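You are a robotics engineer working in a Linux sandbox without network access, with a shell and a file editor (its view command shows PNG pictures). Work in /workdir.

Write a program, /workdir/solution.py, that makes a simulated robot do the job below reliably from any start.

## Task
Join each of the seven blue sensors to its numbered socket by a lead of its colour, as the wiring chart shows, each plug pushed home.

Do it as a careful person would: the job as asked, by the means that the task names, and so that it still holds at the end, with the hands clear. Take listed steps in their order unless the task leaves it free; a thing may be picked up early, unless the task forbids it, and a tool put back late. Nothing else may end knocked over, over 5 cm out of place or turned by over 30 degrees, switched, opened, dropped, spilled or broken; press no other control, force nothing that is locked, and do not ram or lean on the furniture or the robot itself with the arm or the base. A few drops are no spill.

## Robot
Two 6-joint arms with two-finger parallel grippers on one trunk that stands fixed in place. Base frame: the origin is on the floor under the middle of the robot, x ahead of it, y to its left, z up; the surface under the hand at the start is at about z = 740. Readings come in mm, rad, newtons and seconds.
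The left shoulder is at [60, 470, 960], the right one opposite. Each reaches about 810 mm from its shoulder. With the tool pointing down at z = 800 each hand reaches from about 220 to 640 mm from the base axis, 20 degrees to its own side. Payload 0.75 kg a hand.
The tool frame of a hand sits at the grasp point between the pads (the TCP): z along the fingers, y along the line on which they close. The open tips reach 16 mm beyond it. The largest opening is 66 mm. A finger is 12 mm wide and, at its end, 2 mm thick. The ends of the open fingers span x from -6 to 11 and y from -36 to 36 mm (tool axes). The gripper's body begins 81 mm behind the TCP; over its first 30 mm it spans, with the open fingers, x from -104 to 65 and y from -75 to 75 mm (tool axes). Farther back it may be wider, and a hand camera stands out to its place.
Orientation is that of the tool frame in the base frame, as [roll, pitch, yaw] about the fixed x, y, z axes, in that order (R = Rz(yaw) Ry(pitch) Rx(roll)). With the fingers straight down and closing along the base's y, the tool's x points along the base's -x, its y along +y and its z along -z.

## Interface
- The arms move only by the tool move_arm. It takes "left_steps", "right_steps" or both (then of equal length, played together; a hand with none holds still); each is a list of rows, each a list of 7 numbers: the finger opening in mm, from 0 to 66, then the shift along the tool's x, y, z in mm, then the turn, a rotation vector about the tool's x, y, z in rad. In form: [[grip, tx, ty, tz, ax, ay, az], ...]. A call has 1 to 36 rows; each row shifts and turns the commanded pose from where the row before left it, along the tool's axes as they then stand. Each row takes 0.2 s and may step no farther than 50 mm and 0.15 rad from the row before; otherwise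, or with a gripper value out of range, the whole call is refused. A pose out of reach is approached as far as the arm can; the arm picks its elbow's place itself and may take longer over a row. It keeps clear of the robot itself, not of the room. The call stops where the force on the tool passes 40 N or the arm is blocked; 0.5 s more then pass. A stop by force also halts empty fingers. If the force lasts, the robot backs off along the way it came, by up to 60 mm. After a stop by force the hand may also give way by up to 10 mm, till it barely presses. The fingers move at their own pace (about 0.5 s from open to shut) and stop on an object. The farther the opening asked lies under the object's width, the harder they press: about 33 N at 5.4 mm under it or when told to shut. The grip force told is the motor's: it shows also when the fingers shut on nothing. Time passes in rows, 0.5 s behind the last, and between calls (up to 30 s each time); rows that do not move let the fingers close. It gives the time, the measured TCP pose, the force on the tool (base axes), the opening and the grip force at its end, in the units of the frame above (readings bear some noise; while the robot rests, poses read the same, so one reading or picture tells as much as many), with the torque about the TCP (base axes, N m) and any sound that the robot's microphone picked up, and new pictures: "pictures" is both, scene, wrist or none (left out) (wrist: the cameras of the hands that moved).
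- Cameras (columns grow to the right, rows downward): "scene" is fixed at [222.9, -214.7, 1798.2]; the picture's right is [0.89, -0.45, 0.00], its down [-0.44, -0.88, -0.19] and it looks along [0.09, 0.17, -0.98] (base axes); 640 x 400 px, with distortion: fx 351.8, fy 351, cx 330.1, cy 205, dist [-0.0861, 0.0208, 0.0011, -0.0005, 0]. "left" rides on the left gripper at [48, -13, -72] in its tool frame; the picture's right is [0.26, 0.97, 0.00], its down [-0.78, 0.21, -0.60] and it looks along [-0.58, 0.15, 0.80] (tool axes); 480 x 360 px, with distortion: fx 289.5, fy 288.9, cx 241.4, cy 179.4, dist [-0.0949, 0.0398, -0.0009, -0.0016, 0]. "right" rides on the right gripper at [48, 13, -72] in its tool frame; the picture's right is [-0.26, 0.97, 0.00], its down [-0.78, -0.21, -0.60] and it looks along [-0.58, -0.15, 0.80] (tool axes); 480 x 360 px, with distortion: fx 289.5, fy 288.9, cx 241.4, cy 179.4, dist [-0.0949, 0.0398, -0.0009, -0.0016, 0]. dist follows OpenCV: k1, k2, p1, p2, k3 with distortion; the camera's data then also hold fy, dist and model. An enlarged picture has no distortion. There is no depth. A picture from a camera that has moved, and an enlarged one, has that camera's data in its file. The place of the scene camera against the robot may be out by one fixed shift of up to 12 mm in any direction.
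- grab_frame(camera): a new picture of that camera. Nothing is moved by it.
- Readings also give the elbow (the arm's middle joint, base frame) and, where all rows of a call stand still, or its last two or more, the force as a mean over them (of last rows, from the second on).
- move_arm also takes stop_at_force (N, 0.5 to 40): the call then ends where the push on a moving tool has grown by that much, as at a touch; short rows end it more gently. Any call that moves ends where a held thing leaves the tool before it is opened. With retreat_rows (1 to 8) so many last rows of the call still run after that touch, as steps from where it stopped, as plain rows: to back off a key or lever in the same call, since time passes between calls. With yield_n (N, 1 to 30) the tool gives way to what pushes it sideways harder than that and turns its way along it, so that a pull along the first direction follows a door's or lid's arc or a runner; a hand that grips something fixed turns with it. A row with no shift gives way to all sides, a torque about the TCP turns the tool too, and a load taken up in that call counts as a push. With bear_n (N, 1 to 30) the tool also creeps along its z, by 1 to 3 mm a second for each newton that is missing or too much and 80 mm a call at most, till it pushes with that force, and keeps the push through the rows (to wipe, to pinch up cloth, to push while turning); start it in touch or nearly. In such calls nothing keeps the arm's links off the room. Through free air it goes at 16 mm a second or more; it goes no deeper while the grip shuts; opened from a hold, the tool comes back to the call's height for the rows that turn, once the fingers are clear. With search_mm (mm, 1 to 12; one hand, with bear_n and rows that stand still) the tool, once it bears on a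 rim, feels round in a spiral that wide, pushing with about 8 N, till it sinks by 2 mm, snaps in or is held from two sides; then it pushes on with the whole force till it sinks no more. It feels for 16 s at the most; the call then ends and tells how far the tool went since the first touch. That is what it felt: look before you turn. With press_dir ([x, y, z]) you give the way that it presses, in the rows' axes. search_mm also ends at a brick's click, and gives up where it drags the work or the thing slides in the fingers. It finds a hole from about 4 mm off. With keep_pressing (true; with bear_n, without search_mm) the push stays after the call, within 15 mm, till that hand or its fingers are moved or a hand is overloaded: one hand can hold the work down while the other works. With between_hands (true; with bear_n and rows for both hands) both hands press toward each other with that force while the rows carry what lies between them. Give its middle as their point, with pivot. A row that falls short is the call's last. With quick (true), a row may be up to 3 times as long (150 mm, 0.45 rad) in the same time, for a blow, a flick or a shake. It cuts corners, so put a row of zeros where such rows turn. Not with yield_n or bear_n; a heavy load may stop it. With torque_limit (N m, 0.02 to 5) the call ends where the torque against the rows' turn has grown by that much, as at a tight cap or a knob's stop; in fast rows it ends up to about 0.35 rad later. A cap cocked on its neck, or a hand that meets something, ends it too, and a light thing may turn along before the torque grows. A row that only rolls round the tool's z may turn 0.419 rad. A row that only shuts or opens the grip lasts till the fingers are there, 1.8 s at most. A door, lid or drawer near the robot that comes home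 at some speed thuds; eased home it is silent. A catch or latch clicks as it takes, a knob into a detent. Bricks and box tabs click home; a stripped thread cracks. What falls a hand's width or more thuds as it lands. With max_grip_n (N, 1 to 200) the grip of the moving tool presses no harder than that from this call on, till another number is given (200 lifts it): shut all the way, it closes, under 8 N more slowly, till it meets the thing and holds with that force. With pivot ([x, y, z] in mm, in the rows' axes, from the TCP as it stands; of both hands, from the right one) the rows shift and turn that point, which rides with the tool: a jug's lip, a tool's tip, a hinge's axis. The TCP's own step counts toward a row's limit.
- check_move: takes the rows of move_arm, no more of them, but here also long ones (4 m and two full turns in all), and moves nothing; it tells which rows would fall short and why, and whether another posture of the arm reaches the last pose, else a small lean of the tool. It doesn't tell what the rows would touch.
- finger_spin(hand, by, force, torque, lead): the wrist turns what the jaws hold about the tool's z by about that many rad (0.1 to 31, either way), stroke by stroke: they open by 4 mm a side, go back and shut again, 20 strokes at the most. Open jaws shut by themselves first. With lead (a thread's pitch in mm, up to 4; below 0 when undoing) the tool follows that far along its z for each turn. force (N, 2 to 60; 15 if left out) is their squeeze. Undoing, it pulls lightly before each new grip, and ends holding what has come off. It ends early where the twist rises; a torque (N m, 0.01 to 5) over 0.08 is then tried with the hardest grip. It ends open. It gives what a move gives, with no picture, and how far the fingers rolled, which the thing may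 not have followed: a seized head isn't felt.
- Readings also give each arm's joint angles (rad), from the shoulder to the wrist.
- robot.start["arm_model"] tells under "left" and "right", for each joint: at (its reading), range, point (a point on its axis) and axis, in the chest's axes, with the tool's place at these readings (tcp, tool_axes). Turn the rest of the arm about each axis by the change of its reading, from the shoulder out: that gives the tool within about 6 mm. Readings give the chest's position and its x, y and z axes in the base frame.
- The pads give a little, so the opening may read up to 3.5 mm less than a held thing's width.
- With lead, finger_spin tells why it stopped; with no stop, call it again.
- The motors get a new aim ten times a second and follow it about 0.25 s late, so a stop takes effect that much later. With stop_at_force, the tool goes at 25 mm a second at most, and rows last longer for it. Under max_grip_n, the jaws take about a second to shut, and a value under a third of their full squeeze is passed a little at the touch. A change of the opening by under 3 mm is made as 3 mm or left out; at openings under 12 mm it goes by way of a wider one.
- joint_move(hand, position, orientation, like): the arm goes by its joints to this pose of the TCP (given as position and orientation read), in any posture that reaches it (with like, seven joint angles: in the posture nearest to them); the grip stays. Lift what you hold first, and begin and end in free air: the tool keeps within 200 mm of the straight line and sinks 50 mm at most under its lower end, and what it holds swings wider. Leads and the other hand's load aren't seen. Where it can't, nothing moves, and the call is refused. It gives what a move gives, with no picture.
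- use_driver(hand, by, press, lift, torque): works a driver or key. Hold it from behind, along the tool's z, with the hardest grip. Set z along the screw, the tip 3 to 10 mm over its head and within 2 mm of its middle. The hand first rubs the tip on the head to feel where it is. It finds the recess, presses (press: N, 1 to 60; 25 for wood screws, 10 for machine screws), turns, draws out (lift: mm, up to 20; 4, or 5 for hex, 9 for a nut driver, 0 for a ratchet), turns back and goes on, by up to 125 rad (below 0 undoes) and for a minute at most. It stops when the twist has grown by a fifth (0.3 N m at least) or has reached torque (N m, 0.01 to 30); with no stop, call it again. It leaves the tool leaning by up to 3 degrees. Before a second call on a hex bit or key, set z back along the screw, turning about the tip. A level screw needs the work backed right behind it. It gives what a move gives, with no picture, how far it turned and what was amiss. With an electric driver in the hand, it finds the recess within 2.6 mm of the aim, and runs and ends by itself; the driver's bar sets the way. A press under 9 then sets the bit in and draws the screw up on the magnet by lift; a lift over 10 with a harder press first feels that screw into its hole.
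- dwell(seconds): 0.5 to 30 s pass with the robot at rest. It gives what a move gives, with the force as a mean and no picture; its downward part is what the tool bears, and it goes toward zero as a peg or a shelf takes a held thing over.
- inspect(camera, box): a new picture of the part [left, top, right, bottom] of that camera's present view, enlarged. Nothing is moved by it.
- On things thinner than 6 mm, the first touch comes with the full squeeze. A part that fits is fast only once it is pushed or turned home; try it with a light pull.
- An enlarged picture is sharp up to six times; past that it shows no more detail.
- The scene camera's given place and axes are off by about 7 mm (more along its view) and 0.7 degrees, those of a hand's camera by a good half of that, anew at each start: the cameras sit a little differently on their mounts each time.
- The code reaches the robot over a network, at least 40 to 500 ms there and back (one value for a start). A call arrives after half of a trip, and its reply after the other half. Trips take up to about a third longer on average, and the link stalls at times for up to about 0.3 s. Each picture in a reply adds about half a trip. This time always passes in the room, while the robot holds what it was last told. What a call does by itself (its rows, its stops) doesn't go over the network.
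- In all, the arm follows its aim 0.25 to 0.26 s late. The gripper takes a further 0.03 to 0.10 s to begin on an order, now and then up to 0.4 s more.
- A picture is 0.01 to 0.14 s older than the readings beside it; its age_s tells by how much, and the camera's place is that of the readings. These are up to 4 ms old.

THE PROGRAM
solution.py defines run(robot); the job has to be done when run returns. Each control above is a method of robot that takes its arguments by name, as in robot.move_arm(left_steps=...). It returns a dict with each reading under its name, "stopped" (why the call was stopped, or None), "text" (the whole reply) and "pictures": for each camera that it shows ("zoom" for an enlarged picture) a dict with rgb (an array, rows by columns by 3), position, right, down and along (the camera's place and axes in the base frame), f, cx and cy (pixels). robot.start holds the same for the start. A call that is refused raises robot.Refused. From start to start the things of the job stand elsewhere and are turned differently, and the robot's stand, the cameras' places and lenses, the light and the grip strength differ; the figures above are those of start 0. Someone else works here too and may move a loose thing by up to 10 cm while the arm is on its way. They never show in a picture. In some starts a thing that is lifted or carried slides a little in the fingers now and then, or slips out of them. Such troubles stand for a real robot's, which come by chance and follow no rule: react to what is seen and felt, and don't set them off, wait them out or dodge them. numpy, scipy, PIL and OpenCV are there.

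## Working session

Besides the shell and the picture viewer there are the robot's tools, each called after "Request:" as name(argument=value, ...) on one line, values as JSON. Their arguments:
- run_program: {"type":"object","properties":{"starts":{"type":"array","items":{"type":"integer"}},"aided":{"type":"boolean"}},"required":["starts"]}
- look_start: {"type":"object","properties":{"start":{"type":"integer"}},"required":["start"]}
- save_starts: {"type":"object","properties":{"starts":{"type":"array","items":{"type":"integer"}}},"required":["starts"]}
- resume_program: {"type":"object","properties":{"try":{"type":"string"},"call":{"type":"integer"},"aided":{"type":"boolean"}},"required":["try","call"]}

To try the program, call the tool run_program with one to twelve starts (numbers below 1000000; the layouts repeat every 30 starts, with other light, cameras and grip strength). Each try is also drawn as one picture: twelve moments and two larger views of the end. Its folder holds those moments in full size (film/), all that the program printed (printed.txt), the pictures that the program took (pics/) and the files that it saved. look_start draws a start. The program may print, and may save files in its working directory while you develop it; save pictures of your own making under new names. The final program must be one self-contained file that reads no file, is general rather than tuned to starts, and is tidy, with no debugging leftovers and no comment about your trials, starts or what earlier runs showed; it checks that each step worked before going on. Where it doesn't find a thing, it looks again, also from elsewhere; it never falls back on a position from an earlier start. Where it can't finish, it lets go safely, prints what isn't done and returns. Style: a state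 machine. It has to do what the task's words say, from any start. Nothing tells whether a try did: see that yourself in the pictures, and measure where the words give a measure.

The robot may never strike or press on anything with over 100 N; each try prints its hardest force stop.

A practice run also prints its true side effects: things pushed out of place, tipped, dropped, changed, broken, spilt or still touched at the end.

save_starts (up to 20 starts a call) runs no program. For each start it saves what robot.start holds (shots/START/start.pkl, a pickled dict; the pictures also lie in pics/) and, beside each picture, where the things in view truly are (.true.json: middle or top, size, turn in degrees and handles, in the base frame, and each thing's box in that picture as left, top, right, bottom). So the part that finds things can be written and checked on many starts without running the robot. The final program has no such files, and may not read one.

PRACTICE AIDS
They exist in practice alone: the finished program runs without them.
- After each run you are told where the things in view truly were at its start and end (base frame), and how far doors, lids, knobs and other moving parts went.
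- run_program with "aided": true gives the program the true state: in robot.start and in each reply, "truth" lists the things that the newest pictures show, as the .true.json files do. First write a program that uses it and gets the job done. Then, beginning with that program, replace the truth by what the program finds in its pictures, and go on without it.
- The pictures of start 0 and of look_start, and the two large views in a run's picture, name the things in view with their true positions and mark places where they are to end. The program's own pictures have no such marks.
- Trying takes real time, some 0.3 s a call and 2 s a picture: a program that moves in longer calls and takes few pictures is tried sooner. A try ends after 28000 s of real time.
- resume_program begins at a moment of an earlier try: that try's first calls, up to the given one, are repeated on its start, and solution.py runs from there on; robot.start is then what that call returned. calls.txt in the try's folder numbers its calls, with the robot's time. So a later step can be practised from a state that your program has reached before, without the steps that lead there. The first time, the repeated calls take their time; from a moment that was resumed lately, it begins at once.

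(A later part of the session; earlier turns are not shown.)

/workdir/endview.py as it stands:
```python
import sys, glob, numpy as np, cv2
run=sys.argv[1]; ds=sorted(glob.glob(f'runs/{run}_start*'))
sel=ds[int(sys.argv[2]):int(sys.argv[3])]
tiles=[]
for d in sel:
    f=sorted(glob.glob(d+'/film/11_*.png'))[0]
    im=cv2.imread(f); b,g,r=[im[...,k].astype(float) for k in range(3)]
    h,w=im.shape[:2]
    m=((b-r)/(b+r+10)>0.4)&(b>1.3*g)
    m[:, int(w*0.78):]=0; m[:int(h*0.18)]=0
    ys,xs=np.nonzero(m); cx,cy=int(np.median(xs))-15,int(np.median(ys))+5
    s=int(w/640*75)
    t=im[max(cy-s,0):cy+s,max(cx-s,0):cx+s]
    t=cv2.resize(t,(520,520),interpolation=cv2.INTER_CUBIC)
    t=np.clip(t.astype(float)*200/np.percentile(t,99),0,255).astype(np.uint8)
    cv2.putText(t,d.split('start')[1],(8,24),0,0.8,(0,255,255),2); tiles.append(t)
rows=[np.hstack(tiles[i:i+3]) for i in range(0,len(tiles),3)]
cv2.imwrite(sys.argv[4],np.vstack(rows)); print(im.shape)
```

View /workdir/v/end_a.png

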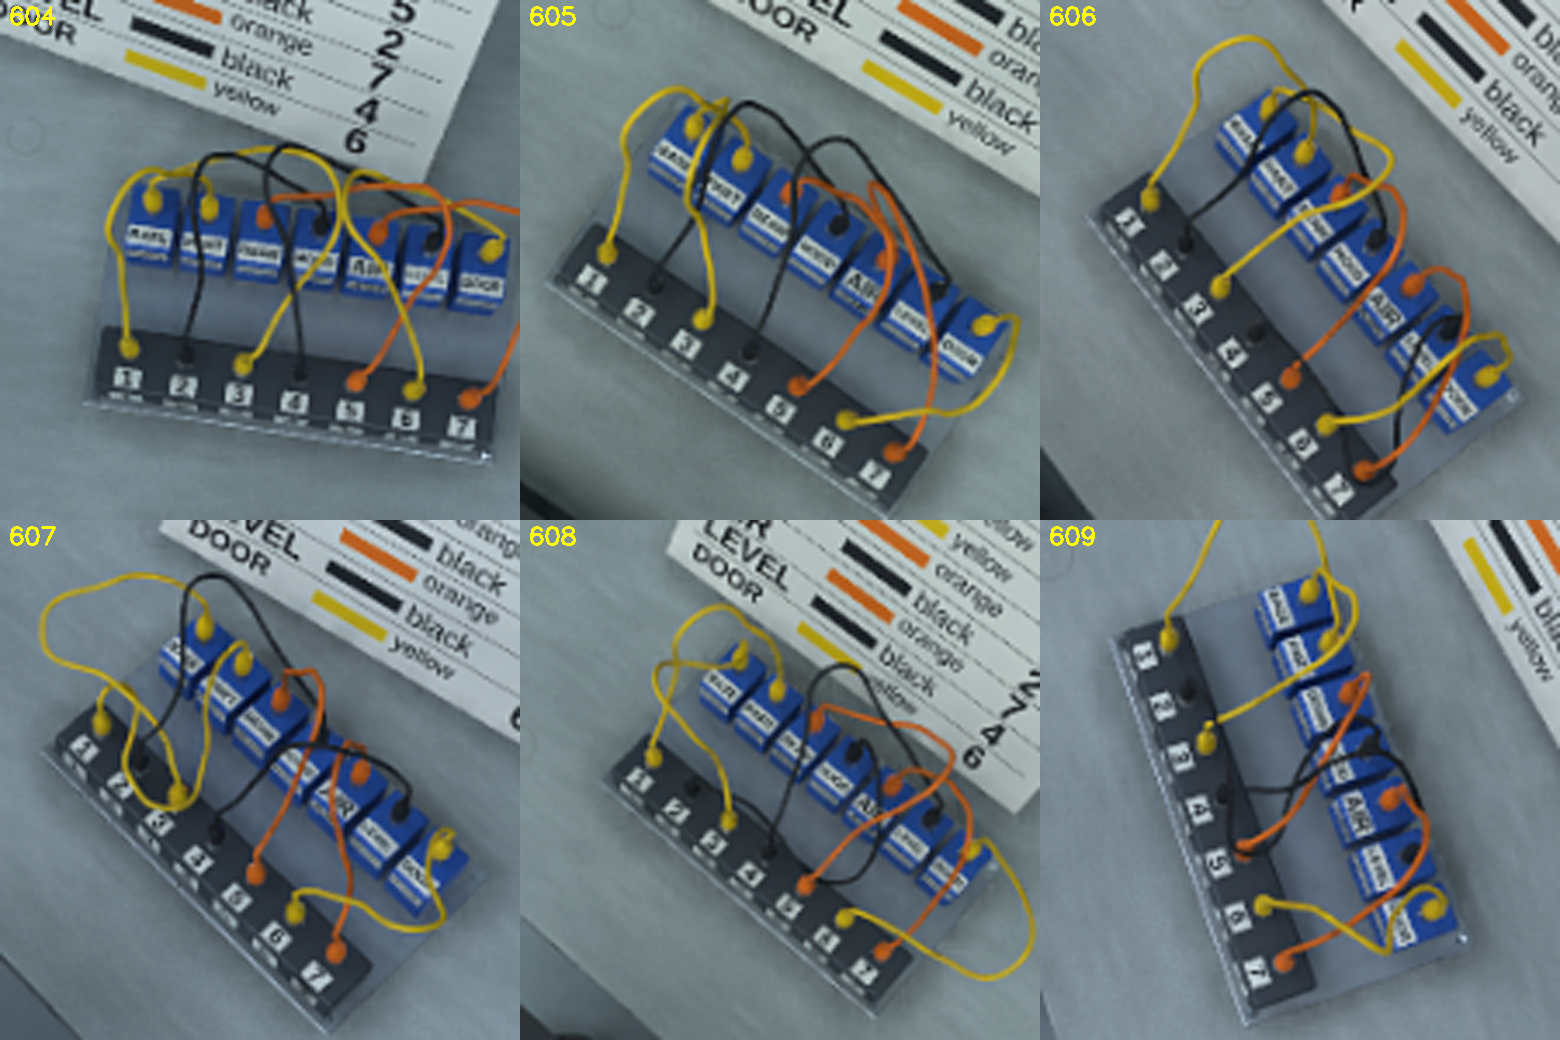

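View /workdir/v/end_b.png

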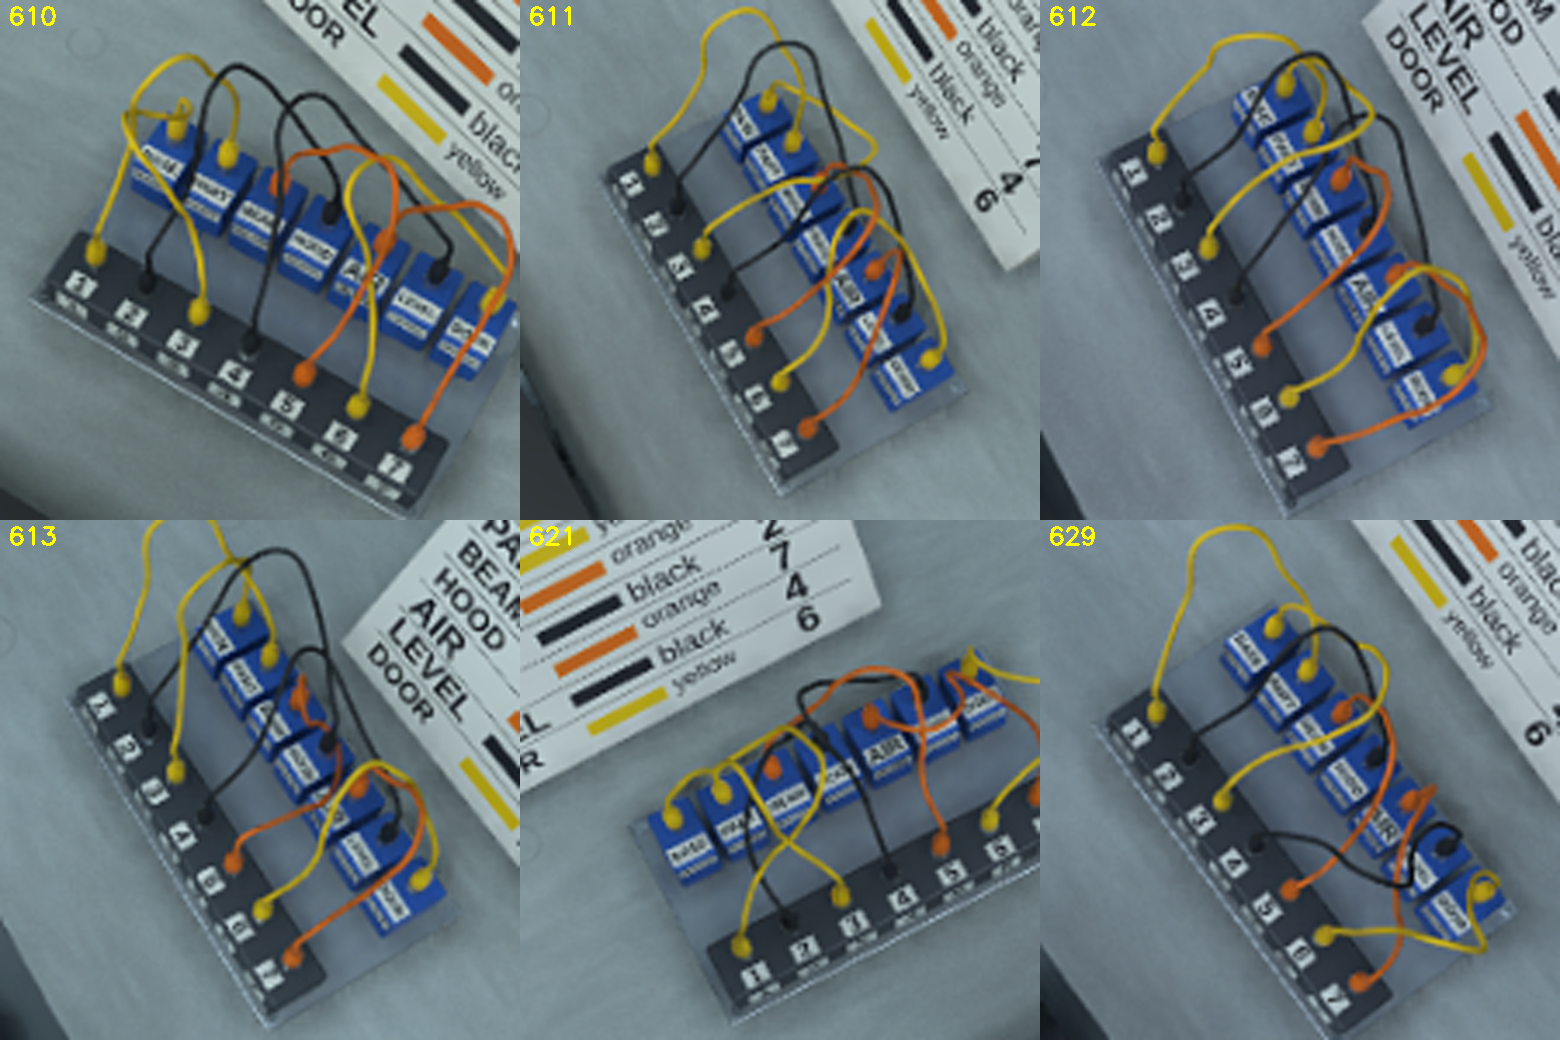

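```bash
cd /workdir && python3 endview.py 078 0 6 v/end_c.png; python3 endview.py 078 6 12 v/end_d.png; cmp solution.py runs/079_start604/solution.py && cmp solution.py runs/078_start412/solution.py && echo "same file in both batches"; grep -nE "open\(|pickle|imwrite|imread|truth|\.save|np\.load|TODO|debug|start [0-9]|trial|layout" solution.py; grep -n "print(" solution.py; grep -n -i -B3 -A3 "left the tool" runs/079_start608/calls.txt | head -20
```

```text
(400, 640, 3)
(400, 640, 3)
same file in both batches
1624:                print(f"{state}: {trouble}")
1783:                print("Not done for sure: a plug was heard to come out again")
2088:        print("Not done: the leads of the sensors", [k + 1 for k in range(7) if k not in self.done], "from the left")
```

View /workdir/v/end_c.png

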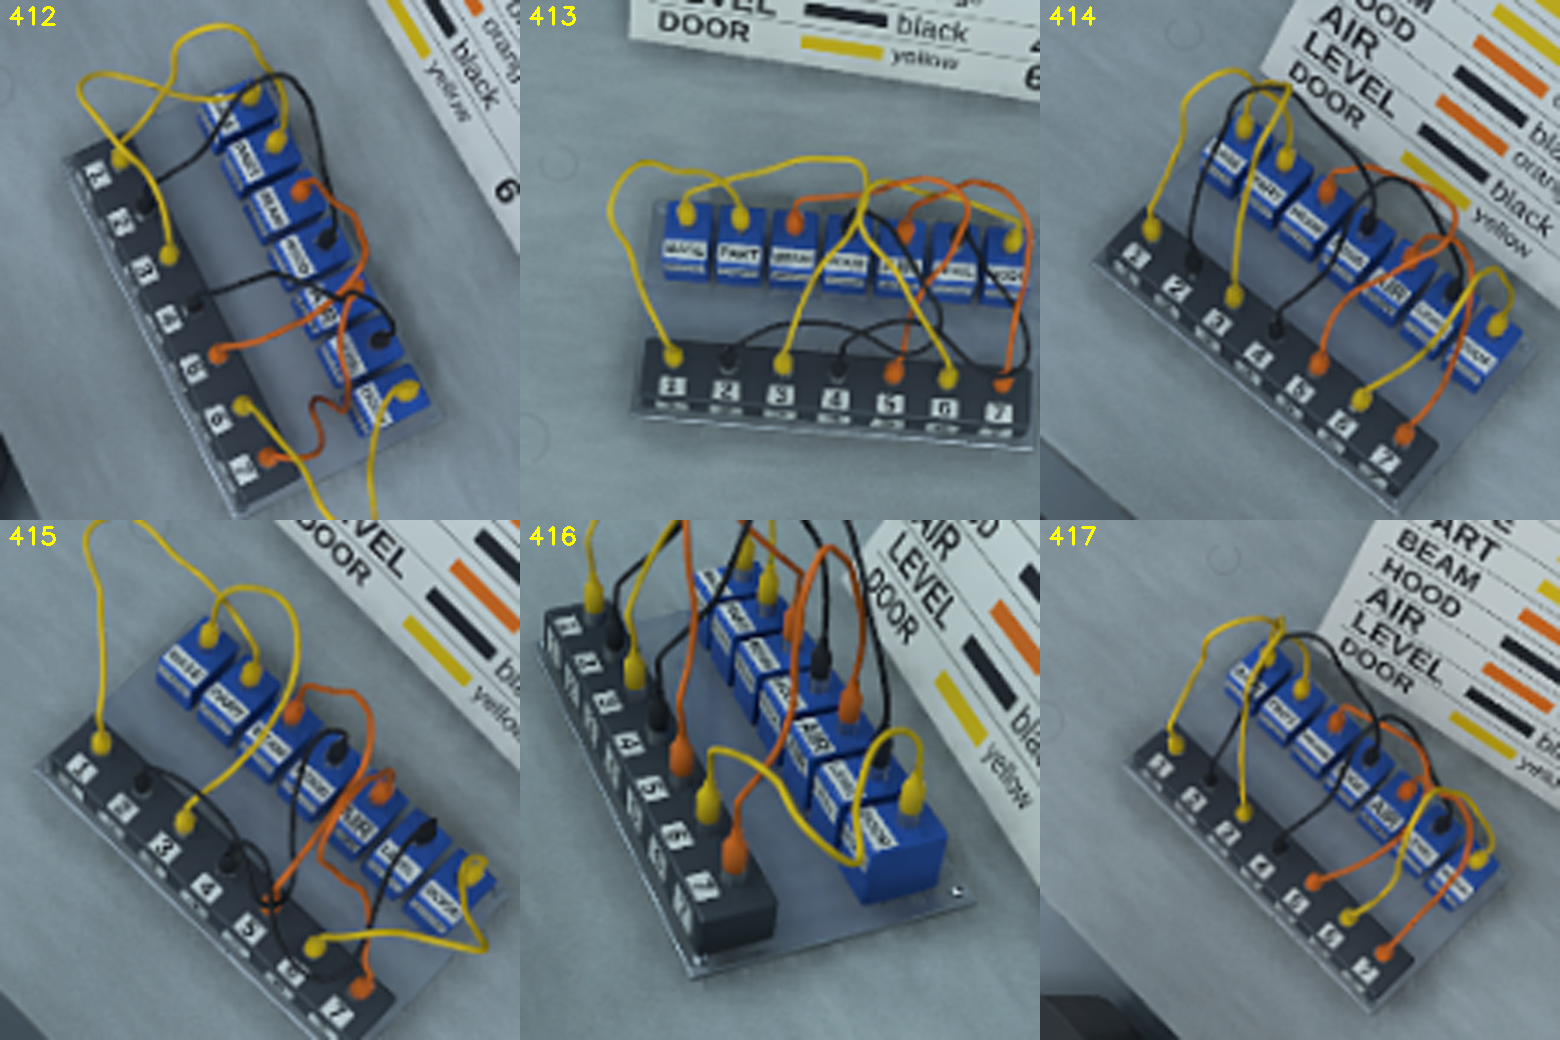

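View /workdir/v/end_d.png

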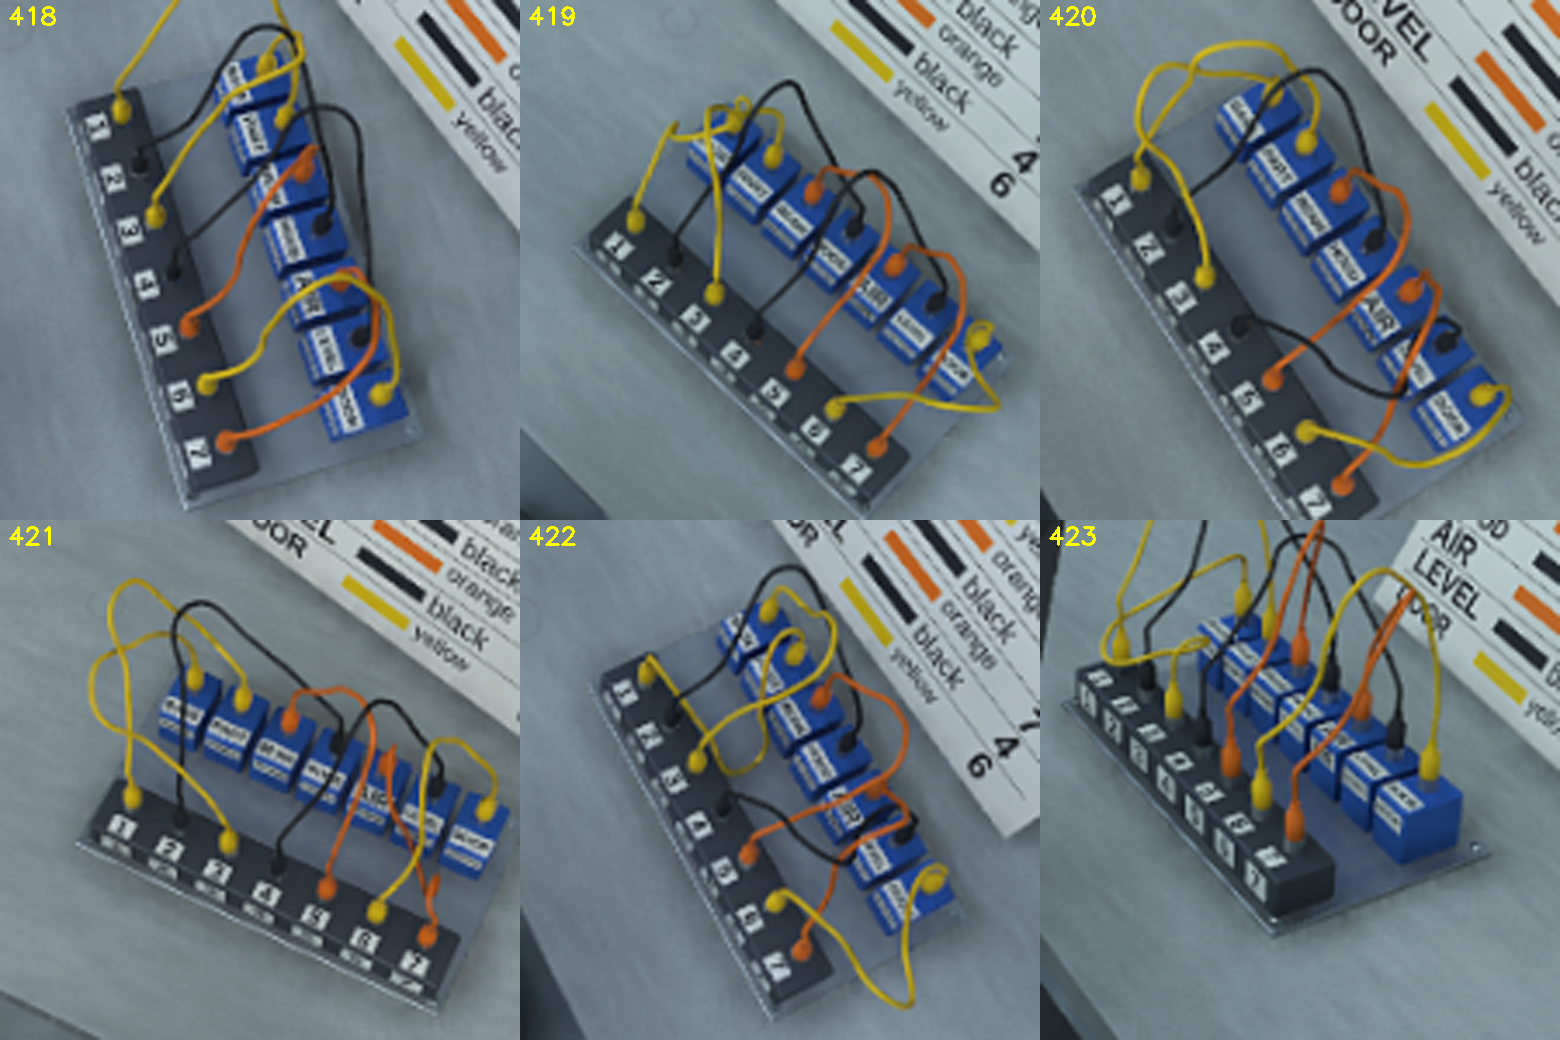

